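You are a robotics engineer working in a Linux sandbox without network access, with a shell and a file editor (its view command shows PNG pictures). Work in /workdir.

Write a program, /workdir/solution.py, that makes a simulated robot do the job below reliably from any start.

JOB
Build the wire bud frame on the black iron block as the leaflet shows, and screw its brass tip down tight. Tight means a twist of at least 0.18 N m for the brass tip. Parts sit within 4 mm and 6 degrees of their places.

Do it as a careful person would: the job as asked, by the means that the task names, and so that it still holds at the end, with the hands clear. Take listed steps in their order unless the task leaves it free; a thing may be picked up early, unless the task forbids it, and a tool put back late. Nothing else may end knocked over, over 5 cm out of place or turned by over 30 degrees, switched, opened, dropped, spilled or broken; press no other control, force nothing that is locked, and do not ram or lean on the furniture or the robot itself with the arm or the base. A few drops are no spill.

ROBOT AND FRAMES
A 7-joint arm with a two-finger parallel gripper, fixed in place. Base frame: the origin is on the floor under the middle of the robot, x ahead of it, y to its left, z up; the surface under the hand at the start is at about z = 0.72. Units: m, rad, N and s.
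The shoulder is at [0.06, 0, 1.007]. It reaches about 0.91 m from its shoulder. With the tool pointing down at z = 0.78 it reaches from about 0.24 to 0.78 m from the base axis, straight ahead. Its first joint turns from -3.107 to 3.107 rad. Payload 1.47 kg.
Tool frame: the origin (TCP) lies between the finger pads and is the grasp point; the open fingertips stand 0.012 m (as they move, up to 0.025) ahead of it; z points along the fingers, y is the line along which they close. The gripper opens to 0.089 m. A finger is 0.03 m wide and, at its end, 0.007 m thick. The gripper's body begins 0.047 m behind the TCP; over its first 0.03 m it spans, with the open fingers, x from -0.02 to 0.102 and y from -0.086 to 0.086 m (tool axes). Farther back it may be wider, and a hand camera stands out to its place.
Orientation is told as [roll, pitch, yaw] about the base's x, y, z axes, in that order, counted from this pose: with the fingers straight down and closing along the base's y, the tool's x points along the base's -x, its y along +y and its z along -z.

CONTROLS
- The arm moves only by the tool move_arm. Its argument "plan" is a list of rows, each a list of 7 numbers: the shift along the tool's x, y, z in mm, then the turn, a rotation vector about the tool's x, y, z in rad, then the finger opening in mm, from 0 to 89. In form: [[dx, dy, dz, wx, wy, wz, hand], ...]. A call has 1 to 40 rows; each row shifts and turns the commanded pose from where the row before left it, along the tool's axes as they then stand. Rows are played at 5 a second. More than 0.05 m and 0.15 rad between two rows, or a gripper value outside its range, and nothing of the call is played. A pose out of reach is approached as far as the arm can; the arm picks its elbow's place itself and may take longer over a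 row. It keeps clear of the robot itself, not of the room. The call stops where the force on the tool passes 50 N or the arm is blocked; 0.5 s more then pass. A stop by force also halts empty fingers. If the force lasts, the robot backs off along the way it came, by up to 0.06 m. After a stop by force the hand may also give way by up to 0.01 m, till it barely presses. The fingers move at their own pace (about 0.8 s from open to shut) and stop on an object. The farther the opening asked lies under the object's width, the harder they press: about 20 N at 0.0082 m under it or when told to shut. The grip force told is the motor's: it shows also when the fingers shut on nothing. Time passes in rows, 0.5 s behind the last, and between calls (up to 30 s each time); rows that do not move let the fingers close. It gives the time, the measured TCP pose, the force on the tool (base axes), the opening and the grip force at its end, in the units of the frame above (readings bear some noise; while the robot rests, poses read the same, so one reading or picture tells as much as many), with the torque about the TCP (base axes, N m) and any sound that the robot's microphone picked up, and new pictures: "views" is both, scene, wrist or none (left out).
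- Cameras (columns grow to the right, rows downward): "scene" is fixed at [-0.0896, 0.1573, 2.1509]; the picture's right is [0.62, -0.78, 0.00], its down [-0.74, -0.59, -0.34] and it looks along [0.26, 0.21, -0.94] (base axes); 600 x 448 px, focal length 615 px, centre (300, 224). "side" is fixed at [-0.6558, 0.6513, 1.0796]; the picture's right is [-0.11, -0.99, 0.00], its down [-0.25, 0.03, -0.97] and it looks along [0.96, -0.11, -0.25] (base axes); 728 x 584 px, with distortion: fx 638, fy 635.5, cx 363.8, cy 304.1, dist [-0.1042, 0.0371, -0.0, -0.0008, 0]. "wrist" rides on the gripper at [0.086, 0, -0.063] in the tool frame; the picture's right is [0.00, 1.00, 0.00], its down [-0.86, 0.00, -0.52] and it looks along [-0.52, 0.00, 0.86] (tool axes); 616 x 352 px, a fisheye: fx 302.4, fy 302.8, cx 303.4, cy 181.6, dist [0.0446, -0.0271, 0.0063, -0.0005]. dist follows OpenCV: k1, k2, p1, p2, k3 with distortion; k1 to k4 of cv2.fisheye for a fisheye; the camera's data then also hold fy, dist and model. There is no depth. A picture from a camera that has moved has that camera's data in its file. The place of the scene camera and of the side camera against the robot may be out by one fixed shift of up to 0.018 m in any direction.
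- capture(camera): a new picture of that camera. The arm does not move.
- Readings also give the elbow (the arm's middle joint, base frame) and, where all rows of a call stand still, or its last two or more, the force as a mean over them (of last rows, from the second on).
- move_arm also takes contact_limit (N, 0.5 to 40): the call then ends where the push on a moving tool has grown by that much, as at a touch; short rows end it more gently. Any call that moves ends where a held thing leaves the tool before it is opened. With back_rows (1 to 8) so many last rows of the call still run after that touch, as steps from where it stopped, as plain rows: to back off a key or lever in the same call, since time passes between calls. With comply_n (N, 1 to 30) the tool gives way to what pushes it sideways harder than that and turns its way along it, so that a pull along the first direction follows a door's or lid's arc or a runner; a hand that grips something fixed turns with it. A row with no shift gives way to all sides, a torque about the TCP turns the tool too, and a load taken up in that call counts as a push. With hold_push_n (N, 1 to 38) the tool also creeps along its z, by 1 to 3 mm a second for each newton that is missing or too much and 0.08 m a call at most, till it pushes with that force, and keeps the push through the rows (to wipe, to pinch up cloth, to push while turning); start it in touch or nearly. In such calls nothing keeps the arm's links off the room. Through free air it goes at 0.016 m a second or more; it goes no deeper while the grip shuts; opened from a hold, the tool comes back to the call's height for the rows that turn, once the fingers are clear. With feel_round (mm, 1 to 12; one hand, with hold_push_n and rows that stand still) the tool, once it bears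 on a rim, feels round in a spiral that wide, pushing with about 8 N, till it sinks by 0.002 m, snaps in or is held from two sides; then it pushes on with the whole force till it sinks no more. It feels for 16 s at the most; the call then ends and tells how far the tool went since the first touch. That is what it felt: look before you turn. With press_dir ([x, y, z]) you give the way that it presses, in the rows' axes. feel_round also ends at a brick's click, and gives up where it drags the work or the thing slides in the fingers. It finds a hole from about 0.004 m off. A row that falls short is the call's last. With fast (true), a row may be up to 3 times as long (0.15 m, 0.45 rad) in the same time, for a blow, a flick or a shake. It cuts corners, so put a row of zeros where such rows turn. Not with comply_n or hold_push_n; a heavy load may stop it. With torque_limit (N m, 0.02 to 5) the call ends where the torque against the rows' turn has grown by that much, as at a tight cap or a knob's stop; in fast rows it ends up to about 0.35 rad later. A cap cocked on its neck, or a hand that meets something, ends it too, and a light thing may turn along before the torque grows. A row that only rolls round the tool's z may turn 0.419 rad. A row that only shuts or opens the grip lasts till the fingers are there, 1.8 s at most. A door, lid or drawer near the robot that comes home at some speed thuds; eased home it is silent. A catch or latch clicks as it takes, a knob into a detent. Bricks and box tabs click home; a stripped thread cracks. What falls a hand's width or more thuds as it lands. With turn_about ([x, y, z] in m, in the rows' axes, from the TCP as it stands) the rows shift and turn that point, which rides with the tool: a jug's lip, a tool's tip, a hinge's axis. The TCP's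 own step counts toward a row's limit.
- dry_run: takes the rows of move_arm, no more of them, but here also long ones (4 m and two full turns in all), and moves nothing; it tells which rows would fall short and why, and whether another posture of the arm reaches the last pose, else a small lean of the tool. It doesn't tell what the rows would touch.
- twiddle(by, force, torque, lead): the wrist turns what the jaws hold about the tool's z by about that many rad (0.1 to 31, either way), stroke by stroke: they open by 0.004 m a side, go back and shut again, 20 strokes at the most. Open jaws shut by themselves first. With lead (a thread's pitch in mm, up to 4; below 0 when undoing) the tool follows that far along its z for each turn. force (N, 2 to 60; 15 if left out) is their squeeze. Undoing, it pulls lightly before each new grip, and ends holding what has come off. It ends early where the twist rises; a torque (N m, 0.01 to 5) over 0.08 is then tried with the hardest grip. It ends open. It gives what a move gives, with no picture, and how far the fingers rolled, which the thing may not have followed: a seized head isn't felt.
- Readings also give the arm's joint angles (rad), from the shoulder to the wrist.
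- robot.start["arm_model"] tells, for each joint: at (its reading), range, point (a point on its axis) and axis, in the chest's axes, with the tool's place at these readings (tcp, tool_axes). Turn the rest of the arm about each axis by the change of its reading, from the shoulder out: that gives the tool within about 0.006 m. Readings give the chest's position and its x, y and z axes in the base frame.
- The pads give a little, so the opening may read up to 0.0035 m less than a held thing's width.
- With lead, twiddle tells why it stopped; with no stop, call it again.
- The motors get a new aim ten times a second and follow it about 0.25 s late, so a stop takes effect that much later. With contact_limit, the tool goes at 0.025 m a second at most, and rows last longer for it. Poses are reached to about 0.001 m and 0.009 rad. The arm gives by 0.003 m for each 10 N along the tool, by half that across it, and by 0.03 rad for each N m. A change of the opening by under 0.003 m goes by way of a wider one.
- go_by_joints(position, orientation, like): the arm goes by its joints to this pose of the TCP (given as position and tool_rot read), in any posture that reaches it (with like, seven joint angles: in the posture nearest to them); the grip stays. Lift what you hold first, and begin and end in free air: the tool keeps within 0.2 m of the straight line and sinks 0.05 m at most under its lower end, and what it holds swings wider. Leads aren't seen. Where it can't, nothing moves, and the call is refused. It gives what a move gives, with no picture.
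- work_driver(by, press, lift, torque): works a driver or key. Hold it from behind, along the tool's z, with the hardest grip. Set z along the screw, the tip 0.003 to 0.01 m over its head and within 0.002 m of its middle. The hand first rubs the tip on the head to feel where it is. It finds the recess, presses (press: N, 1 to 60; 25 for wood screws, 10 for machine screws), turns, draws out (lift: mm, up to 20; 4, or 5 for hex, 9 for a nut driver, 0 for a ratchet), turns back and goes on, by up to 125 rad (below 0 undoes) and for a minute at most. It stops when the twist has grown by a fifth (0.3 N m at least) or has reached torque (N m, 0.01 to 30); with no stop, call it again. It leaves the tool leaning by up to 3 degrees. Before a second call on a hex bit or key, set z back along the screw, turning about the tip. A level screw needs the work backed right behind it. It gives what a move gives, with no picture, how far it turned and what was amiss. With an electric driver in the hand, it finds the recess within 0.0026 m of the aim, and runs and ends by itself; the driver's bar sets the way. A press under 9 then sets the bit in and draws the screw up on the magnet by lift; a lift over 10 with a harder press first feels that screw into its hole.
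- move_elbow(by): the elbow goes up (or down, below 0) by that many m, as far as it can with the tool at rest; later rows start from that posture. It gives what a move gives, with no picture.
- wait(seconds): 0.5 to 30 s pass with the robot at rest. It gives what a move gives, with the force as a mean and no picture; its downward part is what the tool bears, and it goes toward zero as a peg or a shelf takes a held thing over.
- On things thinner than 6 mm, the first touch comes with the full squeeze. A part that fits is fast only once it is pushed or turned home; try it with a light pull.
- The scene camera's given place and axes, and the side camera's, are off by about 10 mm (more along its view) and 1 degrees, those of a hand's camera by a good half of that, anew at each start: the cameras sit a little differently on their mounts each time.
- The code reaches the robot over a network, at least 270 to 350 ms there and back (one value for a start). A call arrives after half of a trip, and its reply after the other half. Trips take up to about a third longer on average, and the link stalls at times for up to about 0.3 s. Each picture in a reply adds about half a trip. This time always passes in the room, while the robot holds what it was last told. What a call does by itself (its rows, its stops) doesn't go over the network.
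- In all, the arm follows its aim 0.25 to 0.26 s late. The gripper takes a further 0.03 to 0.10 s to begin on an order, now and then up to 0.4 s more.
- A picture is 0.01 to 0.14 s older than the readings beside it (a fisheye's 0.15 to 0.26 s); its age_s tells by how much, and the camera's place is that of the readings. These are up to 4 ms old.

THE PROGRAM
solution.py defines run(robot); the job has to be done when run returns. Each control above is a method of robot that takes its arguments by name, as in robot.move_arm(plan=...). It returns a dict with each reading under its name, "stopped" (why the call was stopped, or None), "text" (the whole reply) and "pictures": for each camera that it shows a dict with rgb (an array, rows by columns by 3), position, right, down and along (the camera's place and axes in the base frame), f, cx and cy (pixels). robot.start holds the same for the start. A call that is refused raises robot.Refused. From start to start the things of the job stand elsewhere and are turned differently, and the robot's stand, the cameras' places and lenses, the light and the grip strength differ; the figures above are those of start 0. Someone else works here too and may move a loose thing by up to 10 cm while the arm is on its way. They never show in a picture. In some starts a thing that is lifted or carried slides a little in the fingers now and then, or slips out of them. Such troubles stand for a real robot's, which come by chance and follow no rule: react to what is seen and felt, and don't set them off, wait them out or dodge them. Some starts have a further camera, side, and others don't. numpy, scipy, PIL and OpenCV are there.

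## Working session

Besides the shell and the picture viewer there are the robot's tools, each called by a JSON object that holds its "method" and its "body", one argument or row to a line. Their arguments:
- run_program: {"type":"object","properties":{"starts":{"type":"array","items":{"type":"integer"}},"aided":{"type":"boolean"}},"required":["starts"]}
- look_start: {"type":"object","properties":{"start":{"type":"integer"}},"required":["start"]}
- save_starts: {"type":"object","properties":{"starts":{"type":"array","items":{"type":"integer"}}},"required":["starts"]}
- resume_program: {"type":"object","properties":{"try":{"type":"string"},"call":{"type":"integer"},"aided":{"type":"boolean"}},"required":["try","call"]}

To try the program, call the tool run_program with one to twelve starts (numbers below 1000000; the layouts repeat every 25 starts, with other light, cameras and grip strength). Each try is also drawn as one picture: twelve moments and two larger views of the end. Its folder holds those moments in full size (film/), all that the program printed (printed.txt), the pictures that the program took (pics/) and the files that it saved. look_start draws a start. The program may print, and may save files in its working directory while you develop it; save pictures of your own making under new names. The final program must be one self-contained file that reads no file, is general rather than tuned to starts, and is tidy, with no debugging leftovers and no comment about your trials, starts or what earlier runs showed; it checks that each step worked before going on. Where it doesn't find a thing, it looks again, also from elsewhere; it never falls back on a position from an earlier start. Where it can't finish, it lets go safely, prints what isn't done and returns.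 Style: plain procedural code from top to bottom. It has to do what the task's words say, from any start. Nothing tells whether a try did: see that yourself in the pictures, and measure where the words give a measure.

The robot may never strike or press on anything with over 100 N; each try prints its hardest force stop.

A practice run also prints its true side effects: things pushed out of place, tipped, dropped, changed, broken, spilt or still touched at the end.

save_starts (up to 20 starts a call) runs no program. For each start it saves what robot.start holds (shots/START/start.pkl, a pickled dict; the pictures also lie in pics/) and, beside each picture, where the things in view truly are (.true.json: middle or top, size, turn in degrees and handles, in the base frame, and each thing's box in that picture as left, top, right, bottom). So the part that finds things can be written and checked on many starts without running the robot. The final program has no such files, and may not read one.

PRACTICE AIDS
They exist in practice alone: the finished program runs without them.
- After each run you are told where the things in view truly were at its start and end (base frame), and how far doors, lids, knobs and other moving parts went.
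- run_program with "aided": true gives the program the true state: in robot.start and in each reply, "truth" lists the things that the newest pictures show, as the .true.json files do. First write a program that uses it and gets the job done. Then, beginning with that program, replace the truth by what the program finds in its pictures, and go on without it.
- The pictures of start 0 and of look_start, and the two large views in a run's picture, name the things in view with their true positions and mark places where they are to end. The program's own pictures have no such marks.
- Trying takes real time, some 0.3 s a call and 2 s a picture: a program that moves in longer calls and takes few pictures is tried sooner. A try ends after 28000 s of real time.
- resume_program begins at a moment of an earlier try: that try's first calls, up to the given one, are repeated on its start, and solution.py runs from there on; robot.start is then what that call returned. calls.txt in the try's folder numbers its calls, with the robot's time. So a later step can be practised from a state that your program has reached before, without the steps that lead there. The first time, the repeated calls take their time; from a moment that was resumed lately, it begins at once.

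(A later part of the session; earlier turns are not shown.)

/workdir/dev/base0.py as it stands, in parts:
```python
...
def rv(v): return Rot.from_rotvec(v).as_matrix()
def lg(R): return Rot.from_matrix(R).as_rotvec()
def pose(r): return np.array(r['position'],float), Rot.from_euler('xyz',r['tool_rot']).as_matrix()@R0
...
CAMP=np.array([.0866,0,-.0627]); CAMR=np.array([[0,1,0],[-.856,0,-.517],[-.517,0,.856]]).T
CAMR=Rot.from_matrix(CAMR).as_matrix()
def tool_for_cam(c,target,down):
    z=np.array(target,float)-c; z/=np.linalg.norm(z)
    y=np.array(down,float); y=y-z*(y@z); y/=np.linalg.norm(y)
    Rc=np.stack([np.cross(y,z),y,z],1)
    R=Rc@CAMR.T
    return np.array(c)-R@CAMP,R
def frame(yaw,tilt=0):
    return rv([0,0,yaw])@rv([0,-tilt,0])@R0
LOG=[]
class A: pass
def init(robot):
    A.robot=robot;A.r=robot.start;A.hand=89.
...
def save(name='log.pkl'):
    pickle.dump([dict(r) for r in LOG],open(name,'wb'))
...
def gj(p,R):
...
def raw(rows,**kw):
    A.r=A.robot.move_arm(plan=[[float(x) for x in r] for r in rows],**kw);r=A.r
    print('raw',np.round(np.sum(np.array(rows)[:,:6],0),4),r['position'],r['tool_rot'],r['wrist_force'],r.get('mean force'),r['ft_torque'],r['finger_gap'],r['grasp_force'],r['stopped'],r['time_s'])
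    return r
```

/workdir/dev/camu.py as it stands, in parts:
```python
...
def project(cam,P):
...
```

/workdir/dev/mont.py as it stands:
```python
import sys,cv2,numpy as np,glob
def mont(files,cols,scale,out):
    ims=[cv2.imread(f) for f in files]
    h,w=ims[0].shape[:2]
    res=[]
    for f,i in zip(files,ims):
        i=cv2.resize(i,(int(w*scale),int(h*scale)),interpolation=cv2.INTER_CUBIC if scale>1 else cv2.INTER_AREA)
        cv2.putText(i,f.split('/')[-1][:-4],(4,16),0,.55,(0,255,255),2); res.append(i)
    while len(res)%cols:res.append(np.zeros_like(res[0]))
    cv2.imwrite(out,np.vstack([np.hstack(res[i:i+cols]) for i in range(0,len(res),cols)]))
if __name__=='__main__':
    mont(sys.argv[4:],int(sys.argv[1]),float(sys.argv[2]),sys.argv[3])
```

View /workdir/v/a.png

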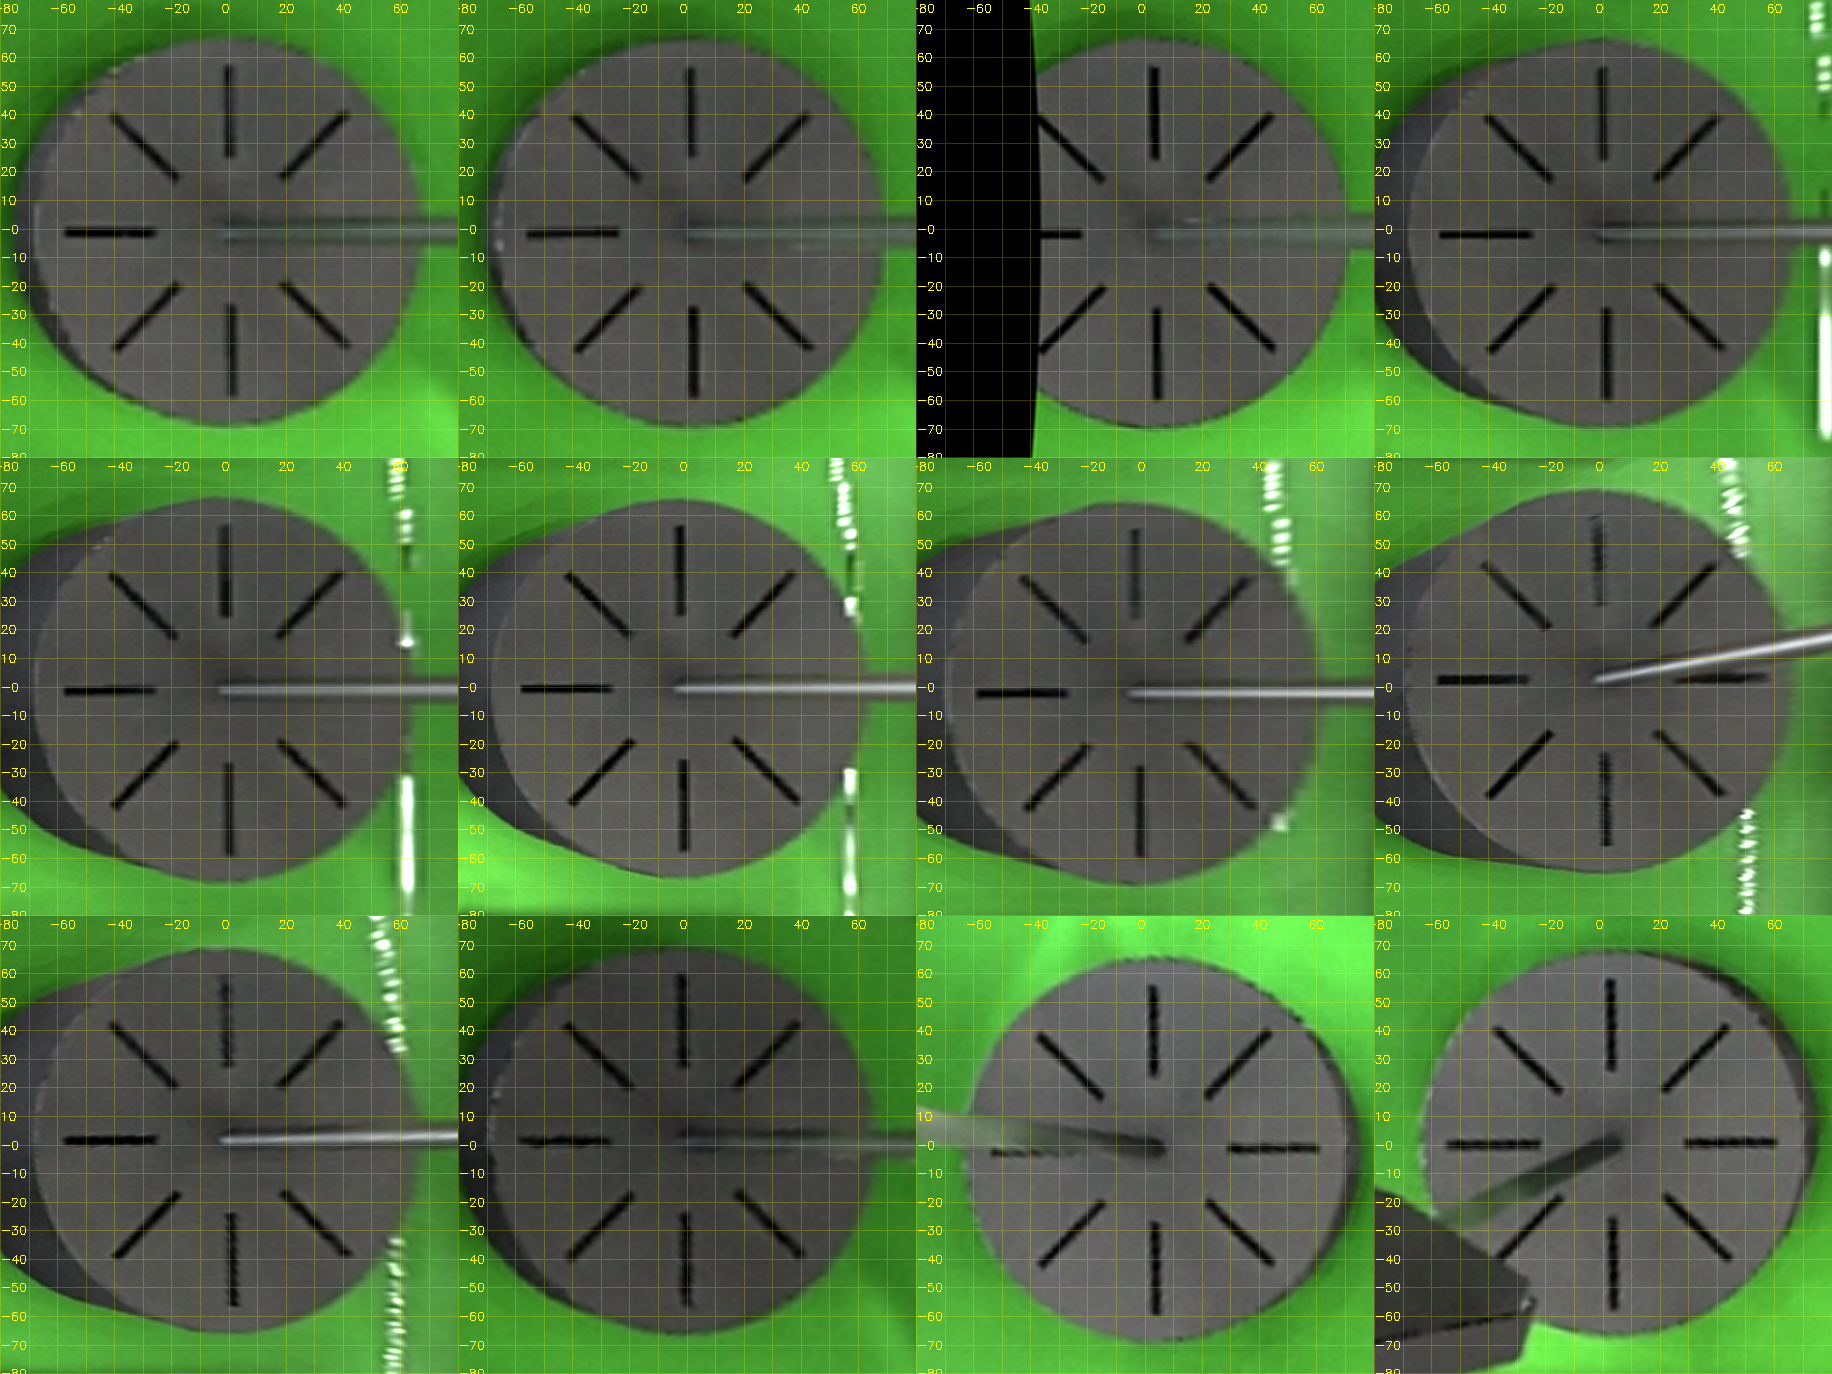

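```bash
cd /workdir; cat > dev/ba0.py <<'E'
import sys;sys.path.insert(0,'dev')
from base0 import *
from camu import *
from scipy.optimize import least_squares
from scipy import ndimage as ndi
np.set_printoptions(precision=3,suppress=True,linewidth=200)
def fix(c,x):
    R=Rot.from_matrix(np.stack([c['right'],c['down'],c['along']],1)).as_matrix()
    d=dict(c);d['position']=np.asarray(c['position'])+R@x[:3];R=R@rv(x[3:6])
    d['right'],d['down'],d['along']=R.T
    return d
def samp(c,P):
    m=project(c,P);g=c['rgb'].astype(np.float32).mean(2)
    return ndi.map_coordinates(g,[m[...,1],m[...,0]],order=1,cval=np.nan)
def slots(c,b):
    out=[]
    for k in range(8):
        a=b[3]+k*np.pi/4;e=np.array([np.cos(a),np.sin(a),0]);n=np.array([-e[1],e[0],0])
        u=np.arange(.018,.0655,.00025);v=np.arange(-.008,.00801,.00025)
        I=samp(c,b[:3]+u[:,None,None]*e+v[None,:,None]*n)
        if np.isnan(I).any():continue
        bg=np.median(I);D=1-I/bg
        prof=D[(u>.032)&(u<.052)].mean(0)
        if prof.max()<.5 or I.max()>1.35*bg:continue
        w=np.clip(prof-.2,0,None);v0=w@v/w.sum()
        al=D[:,abs(v-v0)<.001].mean(1);h=np.median(al[(u>.032)&(u<.052)])
        w=np.clip(al/h,.2,.8)-.2;u0=w@u/w.sum();ln=w.sum()/.6*.00025
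        out.append((k,project(c,b[:3]+u0*e+v0*n),ln,prof.sum()*.00025))
    return out
def ba(L,b0):
    x=np.r_[np.zeros(6),b0,.043]
    for it in range(4):
        obs=[slots(fix(c,x[:6]),x[6:10]) for c in L]
        def res(x):
            r=[]
            for c,o in zip(L,obs):
                d=fix(c,x[:6])
                for k,px,*_ in o:
                    a=x[9]+k*np.pi/4
                    r.append(project(d,x[6:9]+x[10]*np.array([np.cos(a),np.sin(a),0]))-px)
            return np.ravel(r)
        s=least_squares(res,x,x_scale=.001,loss='soft_l1',f_scale=.3);x=s.x
    print(x*1000,np.std(s.fun),[len(o) for o in obs])
    print('len,width',np.median([q[2:] for o in obs for q in o],0))
    i=0
    for o in obs:
        r=s.fun[i:i+2*len(o)].reshape(-1,2);i+=2*len(o)
        if len(o):print(r.mean(0),r.std(0))
    return x
if __name__=='__main__':
    L=[r['pictures']['wrist'] for f in ('003','004') for r in pickle.load(open(f'runs/{f}_start4/log.pkl','rb')) if 'wrist' in r['pictures']]
    x=ba(L[:18],[.594,.02,.752,0])
    np.save('he4.npy',x)
E
python3 dev/ba0.py
```

```text
[  0.082  -6.195  -5.715 -11.665  -1.064   6.346 594.814  18.944 749.818   3.626  42.894] 1.1413822607468271 [7, 7, 4, 4, 7, 7, 7, 6, 6, 7, 6, 7, 7, 8, 3, 7, 8, 4]
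len,width [0.033 0.002]
[-0.118 -0.079] [0.172 0.104]
[-0.042 -0.176] [0.144 0.105]
[-0.256 -0.243] [0.059 0.018]
[0.129 0.405] [0.133 0.06 ]
[0.169 0.118] [0.126 0.117]
[ 0.034 -0.02 ] [0.15  0.107]
[-0.508 -0.025] [0.289 0.17 ]
[1.093 0.317] [0.231 0.142]
[ 0.28  -0.068] [0.462 0.154]
[-0.101 -0.015] [0.494 0.169]
[ 0.361 -0.313] [0.071 0.09 ]
[-0.035  0.034] [0.14  0.113]
[-0.368  6.232] [0.277 0.455]
[-0.074 -0.291] [0.11 0.11]
[ 0.482 -0.107] [0.07  0.103]
[0.312 0.297] [0.079 0.049]
[-0.346 -0.038] [0.353 0.229]
[-0.123 -0.373] [0.064 0.018]
```

```bash
cd /workdir; cat >> dev/base0.py <<'E'
def sync():
    A.p,A.R=pose(A.r)
def mv(p,R=None,hand=None,step=.04,astep=.13,hold=1,**kw):
    p0,Rr=A.p,A.R; p=np.array(p,float); R=Rr if R is None else R
    if hand is not None:A.hand=hand
    w=lg(Rr.T@R); n=max(1,int(np.ceil(max(np.linalg.norm(p-p0)/step,np.linalg.norm(w)/astep))))
    rows=[]
    for i in range(n):
        Ri=Rr@rv(w*i/n)
        rows.append([*(Ri.T@(p-p0)/n*1000),*(w/n),A.hand])
    rows+=[[0,0,0,0,0,0,A.hand]]*hold
    rows=[[float(x) for x in r] for r in rows]
    while rows:
        c,rows=rows[:40],rows[40:]
        A.r=A.robot.move_arm(plan=c,**kw)
        if A.r['stopped']:break
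    q,Q=pose(A.r);r=A.r
    print('mv',np.round(p,4),'err',np.round((q-p)*1000,1),np.round(lg(R.T@Q)*1000,0),'stop',r['stopped'],'F',r['wrist_force'],r.get('mean force'),'T',r['ft_torque'],'gap',r['finger_gap'],r['grasp_force'],'t',r['time_s'])
    A.p,A.R=p,R
    if r['stopped']: print(r['text']);sync()
    return A.r
def shot(cam='wrist'):
    r=dict(A.r);c=A.robot.capture(camera=cam);r['pictures']=c['pictures'];r['truth']=c.get('truth');r['cmd']=(A.p,A.R);LOG.append(r);return r
def tr(r,name,near=None):
    T=[t for t in r['truth'] if t['name']==name] if isinstance(r['truth'],list) else [t for t in r['truth']['things'] if t['name']==name]
    if near is not None:T.sort(key=lambda t:np.linalg.norm(np.array(t['centre'][:2])-near[:2]))
    return T[0] if T else None
E
cat > dev/e3.py <<'E'
def run(robot):
    init(robot)
    b=np.array([.594,.02,.75])
    gj([.56,.02,1.05],frame(np.pi));A.p,A.R=np.array([.56,.02,1.05]),frame(np.pi)
    for yaw in (0,.8,1.6,2.4,1.2,-.4,-1.2,-2,-2.6):
        e=np.array([np.cos(yaw),np.sin(yaw),0])
        mv(b+e*.04+[0,0,.27],frame(np.pi+yaw),hold=2);shot()
    mv([.46,.02,1.0],frame(np.pi-2.6),hold=2);shot()
    mv([.48,.02,1.02],frame(np.pi-1.3),hold=2);shot()
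    mv([.52,.16,1.02],frame(np.pi),hold=2);shot()
    a=np.radians(-2);e=np.array([np.cos(a),np.sin(a),0])
    g=np.array([.551,.169,.94])-e*.018
    mv(g+[0,0,.06],frame(np.pi+a),hand=24,hold=2);shot()
    mv(g,step=.02,hold=2);shot();shot('side')
    mv(g,hand=0,hold=5);r=shot();shot('side');print(tr(r,'wire rib',g))
    mv(g+[0,0,.045],step=.01,hold=2);r=shot();print(tr(r,'wire rib',g))
    e=np.array([0,1,0])
    mv(b+e*.09+[0,0,.235],frame(np.pi*1.5),hold=2);r=shot();shot('side');print(tr(r,'wire rib',b))
    mv(b+e*.037+[0,0,.222],frame(np.pi*1.5),step=.02,hold=2);r=shot();shot('side');print(tr(r,'wire rib',b))
    mv(b+e*.037+[0,0,.18],step=.004,contact_limit=3);r=shot();shot('side');print(tr(r,'wire rib',b))
    z=[0,0,0,0,0,0,0]
    raw([z,z,z]);raw([z,z,z])
    save()
E
cat dev/base0.py dev/e3.py > solution.py
```

```text
(no output)
```

{"method": "run_program", "body": {
  "starts": [4],
  "aided": true
}}

```text
start 4: the program ran to its end; ended at 69 s after 46 calls; force stops 0; side effects: bud side is still touched; picture: runs/005_start4/film.png
truly, at the start (base frame, m): iron block middle [0.594, 0.02, 0.848], turned -90.0 degrees; wire rib middle [0.551, 0.169, 0.846], turned -2.0 degrees; wire rib middle [0.553, 0.211, 0.846], turned -2.0 degrees; wire rib middle [0.554, 0.253, 0.846], turned -2.0 degrees; wire rib middle [0.556, 0.295, 0.846], turned -2.0 degrees; wire rib middle [0.563, -0.11, 0.846], turned -1.0 degrees; wire rib middle [0.563, -0.152, 0.846], turned -1.0 degrees; wire rib middle [0.562, -0.194, 0.846], turned -1.0 degrees; wire rib middle [0.561, -0.236, 0.846], turned -1.0 degrees; woven wire band middle [0.568, 0.412, 0.74], turned -92.0 degrees; large twisted hoop middle [0.567, -0.352, 0.744], turned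 -91.0 degrees; small twisted hoop middle [0.568, 0.412, 0.744], turned -92.0 degrees; crown cup middle [0.58, -0.528, 0.731], turned -71.0 degrees; brass tip middle [0.46, -0.533, 0.738], turned 49.0 degrees; long piece of binding wire middle [0.709, 0.145, 0.721]; parts board middle [0.565, 0.322, 0.733], turned -92.0 degrees
truly, at the end (base frame, m): iron block middle [0.594, 0.02, 0.848], turned -90.0 degrees; wire rib middle [0.594, 0.075, 0.843], turned 90.0 degrees; wire rib middle [0.553, 0.211, 0.846], turned -2.0 degrees; wire rib middle [0.554, 0.253, 0.846], turned -2.0 degrees; wire rib middle [0.556, 0.295, 0.846], turned -2.0 degrees; wire rib middle [0.563, -0.11, 0.846], turned -1.0 degrees; wire rib middle [0.563, -0.152, 0.846], turned -1.0 degrees; wire rib middle [0.562, -0.194, 0.846], turned -1.0 degrees; wire rib middle [0.561, -0.236, 0.846], turned -1.0 degrees; woven wire band middle [0.568, 0.412, 0.74], turned -92.0 degrees; large twisted hoop middle [0.567, -0.352, 0.744], turned -91.0 degrees; small twisted hoop middle [0.568, 0.412, 0.744], turned -92.0 degrees; crown cup middle [0.58, -0.528, 0.731], turned -71.0 degrees; brass tip middle [0.46, -0.533, 0.738], turned 49.0 degrees; long piece of binding wire middle [0.709, 0.145, 0.721]; leaflet middle [0.855, 0.056, 0.853], turned -92.0 degrees
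gap 0.0237 0.1 t 47.4
mv [0.533  0.1696 0.94  ] err [-0.   0.3  0. ] [-5. -3. -2.] stop None F [-0.9, -0.7, -0.5] [-0.04, -0.43, 0.09] T [-0.09, 0.01, 0.0] gap 0.0031 25.5 t 50.9
{'name': 'wire rib', 'centre': [0.551, 0.167, 0.846], 'size': [0.087, 0.003, 0.234], 'yaw': -2.0, 'tilt': 1, 'foot_top_z': [0.729, 0.963]}
mv [0.533  0.1696 0.985 ] err [-0.   0.1  0. ] [-2. -3. -2.] stop None F [-0.3, -0.4, -0.7] [-0.29, -0.16, -0.68] T [0.0, 0.03, -0.02] gap 0.0028 24.9 t 54.1
{'name': 'wire rib', 'centre': [0.551, 0.169, 0.891], 'size': [0.087, 0.003, 0.234], 'yaw': -2.0, 'tilt': 0, 'foot_top_z': [0.774, 1.008]}
mv [0.594 0.11  0.985] err [ 0.3  0.3 -0.4] [ 0. -3.  4.] stop None F [-0.8, -1.0, -0.8] [0.22, 0.14, -0.76] T [0.0, -0.04, 0.02] gap 0.0028 24.8 t 58.4
{'name': 'wire rib', 'centre': [0.594, 0.129, 0.891], 'size': [0.087, 0.003, 0.234], 'yaw': 90.0, 'tilt': 0, 'foot_top_z': [0.774, 1.008]}
mv [0.594 0.057 0.972] err [ 0.3 -0.8  0.4] [-0.  4.  1.] stop None F [0.3, -0.9, -0.4] [0.28, -0.33, -0.2] T [0.02, 0.01, -0.02] gap 0.0028 25.1 t 61.3
{'name': 'wire rib', 'centre': [0.594, 0.075, 0.878], 'size': [0.087, 0.003, 0.234], 'yaw': 90.0, 'tilt': 0, 'foot_top_z': [0.761, 0.996]}
mv [0.594 0.057 0.93 ] err [ 0.4 -0.4  7.1] [-0.  4.  1.] stop stopped in row 11: the force on the tool changed by as much as was asked; the commanded pose now lies on the row's line, as far along as the tool got F [-0.9, -0.1, -0.3] None T [0.01, -0.02, 0.02] gap 0.0028 25.1 t 65.3
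time_s: 65.3
position: [0.5944, 0.0566, 0.9371]
tool_rot: [0.0, 0.004, -1.572]
wrist_force: [-0.9, -0.1, -0.3]
ft_torque: [0.01, -0.02, 0.02]
finger_gap: 0.0028
grasp_force: 25.1
joint angles: [0.267, 0.251, -0.18, 1.817, 0.054, 1.077, -1.501]
elbow: [0.1811, 0.0248, 1.2802]
joints allow a turn about the tool's z of: [4.712, -1.571]
chest position: [-0.0002, 0.0001, 1.007]
chest axes: [[1.0, 0.0, 0.0], [0.0, 1.0, 0.0], [0.0, 0.0, 1.0]]
stopped in row 11: the force on the tool changed by as much as was asked; the commanded pose now lies on the row's line, as far along as the tool got
{'name': 'wire rib', 'centre': [0.594, 0.075, 0.843], 'size': [0.087, 0.003, 0.234], 'yaw': 90.0, 'tilt': 0, 'foot_top_z': [0.726, 0.96]}
raw [0 0 0 0 0 0] [0.5945, 0.0566, 0.9371] [0.0, 0.004, -1.572] [-1.0, -0.2, -0.4] [0.05, -0.07, 0.31] [-0.01, 0.01, 0.02] 0.0028 25.0 None 67.8
raw [0 0 0 0 0 0] [0.5945, 0.0566, 0.9371] [0.0, 0.004, -1.572] [0.2, -0.8, 0.2] [-0.02, 0.16, 0.34] [-0.01, 0.03, -0.02] 0.0028 25.2 None 69.2
```

```bash
cd /workdir; cut -c1-100 runs/005_start4/printed.txt | head -18; python3 dev/mont.py 3 1 v/a.png $(ls runs/005_start4/pics/*wrist.png | tail -9)
python3 - <<'E'
import sys;sys.path.insert(0,'dev')
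from ba0 import *
LL=[r for r in pickle.load(open(f'runs/005_start4/log.pkl','rb')) if 'wrist' in r['pictures']]
L=[r['pictures']['wrist'] for r in LL]
x=ba(L[:12],[.594,.02,.752,0]);np.save('he4.npy',x)
for r in LL:
    p,R=r['cmd'];c=r['pictures']['wrist'];P,Q=pose(r)
    Rc=Rot.from_matrix(np.stack([c['right'],c['down'],c['along']],1)).as_matrix()@CAMR.T
    print((c['position']-Rc@CAMP-p)*1000,lg(R.T@Rc)*1000,'| read',(P-p)*1000,lg(R.T@Q)*1000)
E
```

```text
ik [ 0.04  0.07 -0.    1.72 -0.    1.35  0.04] 4.004063520339968e-06
gj err [-0.1  0.8  0.2] [-0.002  -0.002  -0.0036] None [0.021, 0.072, 0.023, 1.716, -0.003, 1.354, 0
mv [0.634 0.02  1.02 ] err [ 0.   0.6 -0.1] [-2. -2.  0.] stop None F [-0.8, 0.2, 0.3] [0.56, -0.09,
mv [0.6219 0.0487 1.02  ] err [-0.5  0.3 -0.5] [-2. -2.  2.] stop None F [-0.5, -1.2, -0.7] [-0.09, 
mv [0.5928 0.06   1.02  ] err [-0.4  0.2  0.6] [ 0. -2.  1.] stop None F [0.3, 0.0, -1.0] [-0.22, 0.
mv [0.5645 0.047  1.02  ] err [-0.2  0.5  0.5] [ 2.  2. -2.] stop None F [0.7, -0.4, 0.1] [-0.39, -0
mv [0.6085 0.0573 1.02  ] err [0.4 0.  0.2] [ 6. -0. -1.] stop None F [0.4, -1.3, -0.1] [0.03, 0.13,
mv [0.6308 0.0044 1.02  ] err [-0.3 -0.2 -0.5] [ 4. -0. -1.] stop None F [0.2, -0.4, 0.4] [0.13, -0.
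mv [ 0.6085 -0.0173  1.02  ] err [-0.5 -0.2  0.1] [ 2. -2. -1.] stop None F [0.7, 1.2, 0.0] [-0.1, -
mv [ 0.5774 -0.0164  1.02  ] err [ 0.  -0.2  0.3] [-3.  0. -1.] stop None F [-0.2, -0.7, -1.1] [0.1,
mv [ 5.597e-01 -6.000e-04  1.020e+00] err [ 0.1 -0.1  0. ] [-4. -2. -1.] stop None F [-0.4, -0.3, 1.
mv [0.46 0.02 1.  ] err [-0.2  0.3 -1.1] [-2. -2. -1.] stop None F [-0.7, 0.5, 0.3] [-0.02, 0.14, -0
mv [0.48 0.02 1.02] err [ 0.2  0.1 -0.2] [-0. -2. -1.] stop None F [-0.9, -0.5, 0.1] [-0.07, -0.1, 0
mv [0.52 0.16 1.02] err [ 0.2  0.1 -0.3] [4. 3. 0.] stop None F [0.0, 0.5, 0.1] [0.23, 0.45, 0.01] T
mv [0.533  0.1696 1.    ] err [ 0.5  0.7 -0.2] [-3. -3. -2.] stop None F [0.3, 0.1, 0.1] [0.33, -0.0
mv [0.533  0.1696 0.94  ] err [-0.1  0.5 -0.1] [-3. -3. -2.] stop None F [-0.1, 0.5, -0.7] [0.05, -0
mv [0.533  0.1696 0.94  ] err [-0.   0.3  0. ] [-5. -3. -2.] stop None F [-0.9, -0.7, -0.5] [-0.04, 
{'name': 'wire rib', 'centre': [0.551, 0.167, 0.846], 'size': [0.087, 0.003, 0.234], 'yaw': -2.0, 't
[ -0.295 -16.455  11.099 -12.411   0.103   8.678 594.722  19.326 730.159   2.371  42.874] 0.15346655254704625 [7, 7, 7, 7, 8, 8, 8, 8, 8, 8, 7, 4]
len,width [0.033 0.002]
[ 0.116 -0.021] [0.11  0.046]
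[ 0.056 -0.121] [0.175 0.055]
[-0.122  0.025] [0.062 0.114]
[-0.096 -0.078] [0.177 0.055]
[ 0.087 -0.028] [0.078 0.133]
[-0.073  0.3  ] [0.129 0.124]
[ 0.001 -0.03 ] [0.046 0.084]
[-0.08   0.026] [0.059 0.116]
[-0.017  0.111] [0.081 0.083]
[0.076 0.057] [0.21  0.255]
[ 0.083 -0.089] [0.099 0.067]
[ 0.007 -0.109] [0.078 0.02 ]
[-0.11   0.202  0.152] [-1.489 -1.749  1.097] | read [ 0.   0.6 -0.1] [-2.    -2.     0.405]
[-0.449 -0.686 -0.494] [-2.342 -2.384  3.983] | read [-0.468  0.306 -0.5  ] [-1.998 -2.002  2.405]
[ 0.016 -0.662  0.35 ] [ 0.764 -1.731  2.72 ] | read [-0.432  0.217  0.6  ] [ 0.001 -2.     1.407]
[ 0.552 -0.426  0.6  ] [2.415 1.16  0.788] | read [-0.204  0.481  0.5  ] [ 2.002  1.998 -1.595]
[ 0.405 -1.054  0.378] [4.77  0.261 0.596] | read [0.406 0.018 0.2  ] [ 6.    -0.002 -0.593]
[-0.12  -0.774 -0.342] [ 4.3    0.491 -1.385] | read [-0.342 -0.223 -0.5  ] [ 4.    -0.003 -1.407]
[ 0.018 -0.25   0.052] [ 2.238 -1.753  0.019] | read [-0.494 -0.218  0.1  ] [ 1.999 -2.001 -1.405]
[ 0.576 -0.548  0.65 ] [-3.616 -0.577 -0.22 ] | read [ 0.046 -0.228  0.3  ] [-3.     0.002 -1.407]
[ 0.958 -0.755  0.002] [-2.921 -1.171  0.16 ] | read [ 0.076 -0.08   0.   ] [-4.001 -1.997 -1.411]
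[ 0.884 -0.065 -0.89 ] [-2.792 -1.272 -0.016] | read [-0.2  0.3 -1.1] [-2.001 -1.999 -1.409]
[ 0.71   0.063 -0.069] [ 1.041 -1.513  0.456] | read [ 0.2  0.1 -0.2] [-0.001 -2.    -1.407]
[ 0.283 -0.432  0.049] [3.912 2.915 1.417] | read [ 0.2  0.1 -0.3] [3.999 3.001 0.401]
[0.618 0.119 0.002] [-2.316 -3.486 -0.442] | read [ 0.489  0.672 -0.2  ] [-3.003 -2.997 -2.318]
[-0.001 -0.052  0.125] [-2.776 -3.744 -0.935] | read [-0.111  0.472 -0.1  ] [-3.003 -2.997 -2.318]
[-0.198 -0.132  0.117] [-5.101 -3.643 -0.18 ] | read [-0.011  0.272  0.   ] [-5.003 -2.994 -2.321]
[ 0.196 -0.204  0.131] [-2.388 -3.819 -0.663] | read [-0.011  0.072  0.   ] [-2.003 -2.998 -2.317]
[ 0.347 -0.726 -0.185] [ 0.55  -3.636  5.985] | read [ 0.3  0.3 -0.4] [ 0.006 -3.     4.204]
[ 0.401 -1.711  0.54 ] [-0.733  3.001  3.988] | read [ 0.3 -0.8  0.4] [-0.002  4.     1.204]
[ 0.388 -1.011 -0.06 ] [-0.457 -0.999  2.726] | read [0. 0. 0.] [0. 0. 0.]
```

View /workdir/v/a.png

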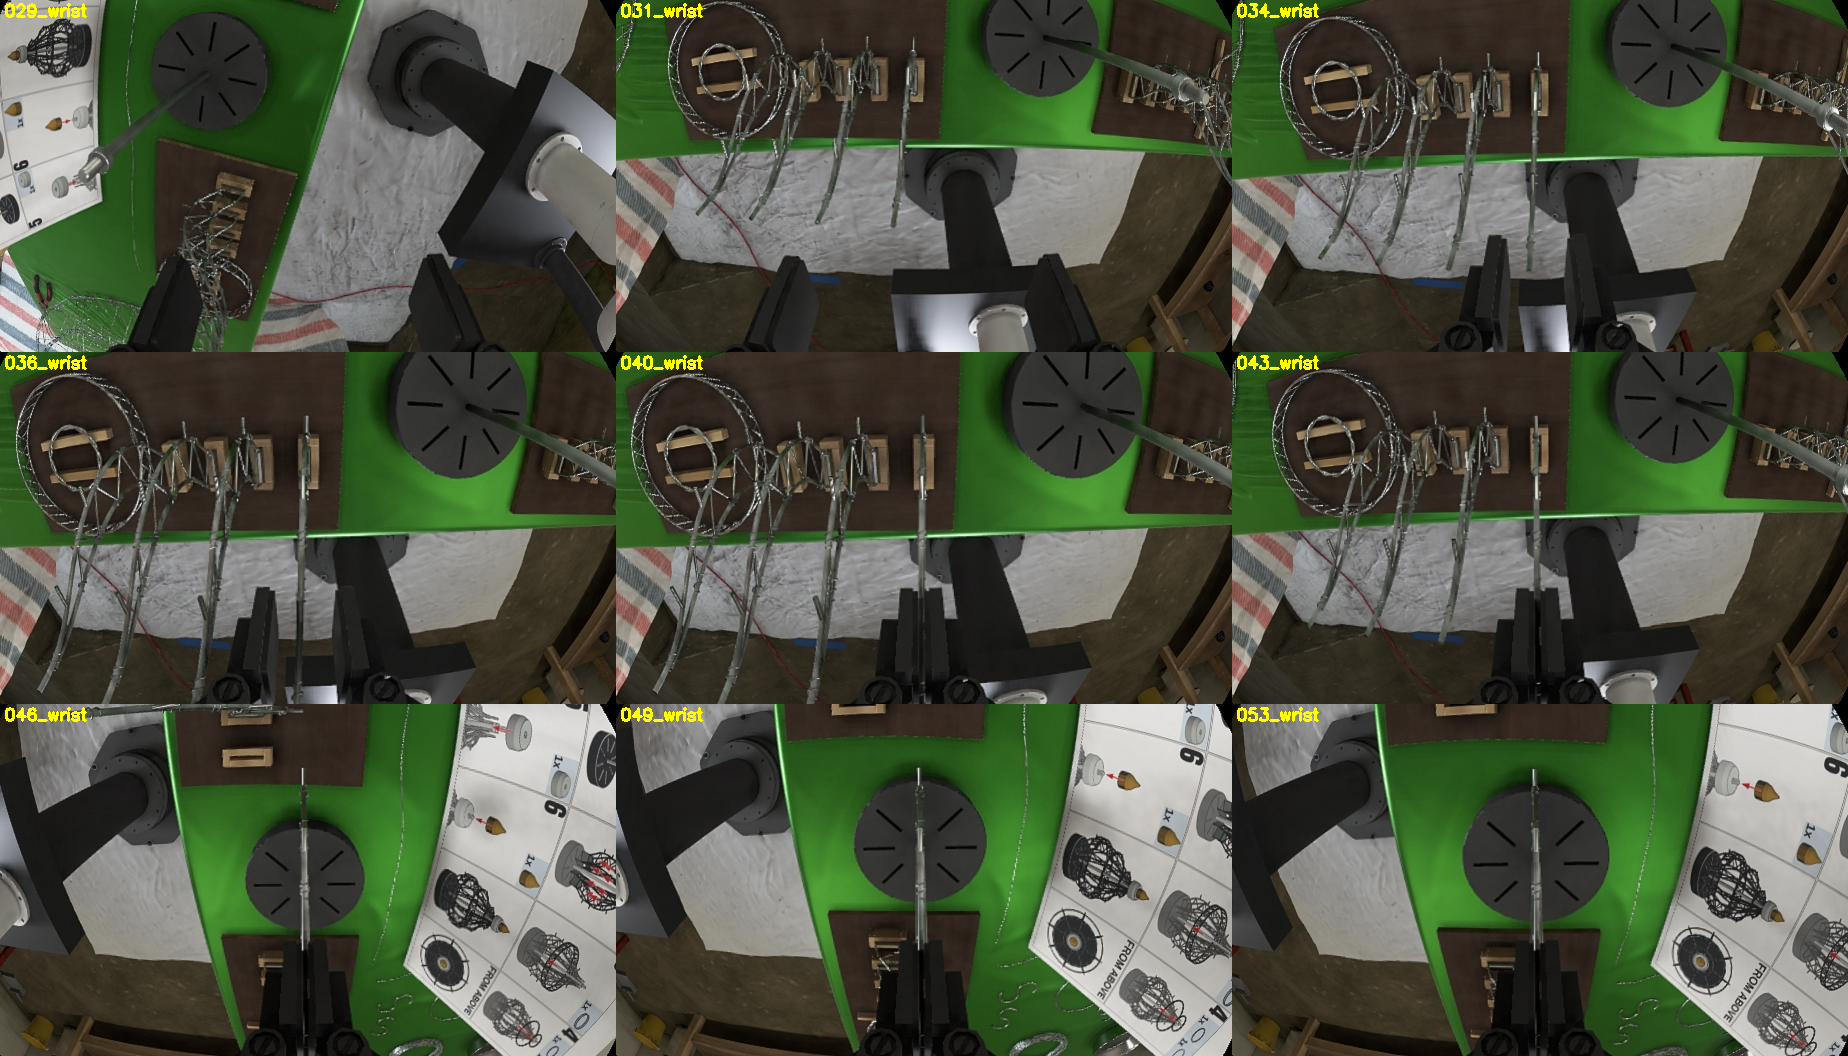

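```bash
cd /workdir; cat > dev/e4.py <<'E'
def run(robot):
    init(robot);sync();A.hand=0
    b=np.array([.594,.02,.75])
    mv(A.p,hand=14,hold=3);r=shot();print(tr(r,'wire rib',b))
    mv(A.p+[0,0,.07],step=.02);r=shot();print(tr(r,'wire rib',b))
    mv([.50,.05,1.03],frame(np.pi*1.5),hand=89)
    p,R=tool_for_cam(np.array([.40,.07,.90]),[.594,.07,.85],[0,0,1])
    R=R@rv([0,0,0]);print(p,R)
    gj(p+[0,0,.08],R);sync()
    mv(p,R,hold=2);shot()
    for c,t in (([.42,.07,.85],[.594,.07,.85]),([.45,.05,.95],[.594,.05,.93]),([.46,.06,.83],[.594,.07,.80]),([.42,.07,.86],[.594,.07,.85])):
        p,R=tool_for_cam(np.array(c),t,[0,0,1]);mv(p,R,hold=2);shot()
    save()
    gj([.45,.0,1.05],frame(np.pi-.6));sync()
    D=[]
    def st(row):
        A.r=robot.move_arm(plan=[row+[89.]]);D.append((row,A.r['position'],A.r['tool_rot'],A.r['joint angles']))
    for i in range(25):st([.15,0,0,0,0,0])
    for i in range(15):st([-.15,0,0,0,0,0])
    for i in range(25):st([0,0,0,.001,0,0])
    for i in range(15):st([0,0,0,-.001,0,0])
    for i in range(15):st([0,0,0,0,0,.002])
    for i in range(10):st([0,0,5.,0,0,0])
    pickle.dump(D,open('D.pkl','wb'))
E
cat dev/base0.py dev/e4.py > solution.py; tail -8 runs/005_start4/calls.txt
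```

```text
39 61.3 s move_arm
40 61.6 s capture
41 62.1 s capture
42 65.3 s move_arm
43 65.6 s capture
44 66.1 s capture
45 67.8 s move_arm
46 69.2 s move_arm
```

{"method": "resume_program", "body": {
  "try": "005_start4",
  "call": 46,
  "aided": true
}}

```text
start 4: the program ran to its end; ended at 203 s after 122 calls; force stops 0; side effects: none; picture: runs/006_start4/film.png
truly, at the start (base frame, m): iron block middle [0.594, 0.02, 0.848], turned -90.0 degrees; wire rib middle [0.551, 0.169, 0.846], turned -2.0 degrees; wire rib middle [0.553, 0.211, 0.846], turned -2.0 degrees; wire rib middle [0.554, 0.253, 0.846], turned -2.0 degrees; wire rib middle [0.556, 0.295, 0.846], turned -2.0 degrees; wire rib middle [0.563, -0.11, 0.846], turned -1.0 degrees; wire rib middle [0.563, -0.152, 0.846], turned -1.0 degrees; wire rib middle [0.562, -0.194, 0.846], turned -1.0 degrees; wire rib middle [0.561, -0.236, 0.846], turned -1.0 degrees; woven wire band middle [0.568, 0.412, 0.74], turned -92.0 degrees; large twisted hoop middle [0.567, -0.352, 0.744], turned -91.0 degrees; small twisted hoop middle [0.568, 0.412, 0.744], turned -92.0 degrees; crown cup middle [0.58, -0.528, 0.731], turned -71.0 degrees; brass tip middle [0.46, -0.533, 0.738], turned 49.0 degrees; long piece of binding wire middle [0.709, 0.145, 0.721]; parts board middle [0.565, 0.322, 0.733], turned -92.0 degrees
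truly, at the end (base frame, m): iron block middle [0.594, 0.02, 0.848], turned -90.0 degrees; wire rib middle [0.591, 0.075, 0.843], turned 90.0 degrees; wire rib middle [0.553, 0.211, 0.846], turned -2.0 degrees; wire rib middle [0.554, 0.253, 0.846], turned -2.0 degrees; wire rib middle [0.556, 0.295, 0.846], turned -2.0 degrees; wire rib middle [0.563, -0.11, 0.846], turned -1.0 degrees; wire rib middle [0.563, -0.152, 0.846], turned -1.0 degrees; wire rib middle [0.562, -0.194, 0.846], turned -1.0 degrees; wire rib middle [0.561, -0.236, 0.846], turned -1.0 degrees; woven wire band middle [0.568, 0.412, 0.74], turned -92.0 degrees; large twisted hoop middle [0.567, -0.352, 0.744], turned -91.0 degrees; small twisted hoop middle [0.568, 0.412, 0.744], turned -92.0 degrees; crown cup middle [0.58, -0.528, 0.731], turned -71.0 degrees; brass tip middle [0.46, -0.533, 0.738], turned 49.0 degrees; parts board middle [0.568, -0.272, 0.733], turned -91.0 degrees; long piece of binding wire middle [0.709, 0.145, 0.721]
mv [0.5941 0.0572 0.9374] err [0. 0. 0.] [0. 0. 0.] stop None F [-1.3, 0.0, -0.8] [0.05, 0.05, -0.02] T [-0.01, -0.01, 0.01] gap 0.014 0.1 t 69.4
{'name': 'wire rib', 'centre': [0.591, 0.075, 0.843], 'size': [0.087, 0.003, 0.234], 'yaw': 90.0, 'tilt': 2, 'foot_top_z': [0.726, 0.96]}
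mv [0.5941 0.0572 1.0074] err [0.1 0.  1.1] [0. 0. 0.] stop None F [0.6, 0.0, 0.3] None T [0.02, -0.02, 0.02] gap 0.014 0.0 t 71.8
{'name': 'wire rib', 'centre': [0.591, 0.075, 0.843], 'size': [0.087, 0.003, 0.234], 'yaw': 90.0, 'tilt': 2, 'foot_top_z': [0.726, 0.96]}
mv [0.5  0.05 1.03] err [-0.1 -0.2 -0.2] [ 4. -0. -4.] stop None F [-0.6, -0.4, 0.2] None T [-0.02, 0.01, -0.01] gap 0.0892 0.0 t 74.0
[0.5057376  0.07       0.91582436] [[-0.71426783  0.          0.69987246]
 [ 0.          1.          0.        ]
 [-0.69987246  0.         -0.71426783]]
ik [ 0.1  -0.45 -0.    2.72 -0.63  0.11 -2.45] 0.00024500812833383765
gj err [-0.3 -0.4 -0. ] [ 0.0013  0.0022 -0.0007] None [0.113, -0.447, -0.019, 2.717, -0.649, 0.124, -2.433] 76.7
mv [0.5057 0.07   0.9158] err [0.6 1.4 0.3] [-3. -3.  1.] stop None F [-0.4, 0.3, 0.7] [0.21, -0.07, -0.49] T [-0.03, 0.02, 0.01] gap 0.0892 0.1 t 78.4
mv [0.5184 0.07   0.8917] err [0.1 1.2 0.3] [-2. -3.  1.] stop None F [0.4, 0.7, 0.4] [-0.35, 0.14, 0.29] T [0.01, 0.0, 0.01] gap 0.0892 0.1 t 80.7
mv [0.5532 0.05   0.9778] err [ 1.6  1.1 -0.1] [-3. -3. -0.] stop None F [-0.1, -0.8, 0.2] [-0.29, 0.1, 0.03] T [0.0, 0.04, 0.0] gap 0.0892 0.1 t 83.1
mv [0.5649 0.0678 0.8493] err [ 0.6  1.1 -0.2] [ 4. -5. -0.] stop None F [-0.2, 0.4, 0.7] [0.61, 0.2, -0.31] T [0.0, -0.01, 0.02] gap 0.0892 0.0 t 85.6
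mv [0.5207 0.07   0.896 ] err [-0.2  0.7  1.9] [-1. -4.  2.] stop None F [-0.5, -0.6, -0.2] [-0.72, -0.65, 0.97] T [-0.03, -0.02, -0.01] gap 0.0892 0.0 t 87.8
ik [ 0.   -0.3   0.    2.11 -0.    1.33  0.6 ] 6.000710292468766e-05
gj err [-0.5 -0.1  0.1] [-0.002   0.002   0.0036] None [-0.005, -0.304, 0.005, 2.114, 0.0, 1.332, 0.604] 93.3
```

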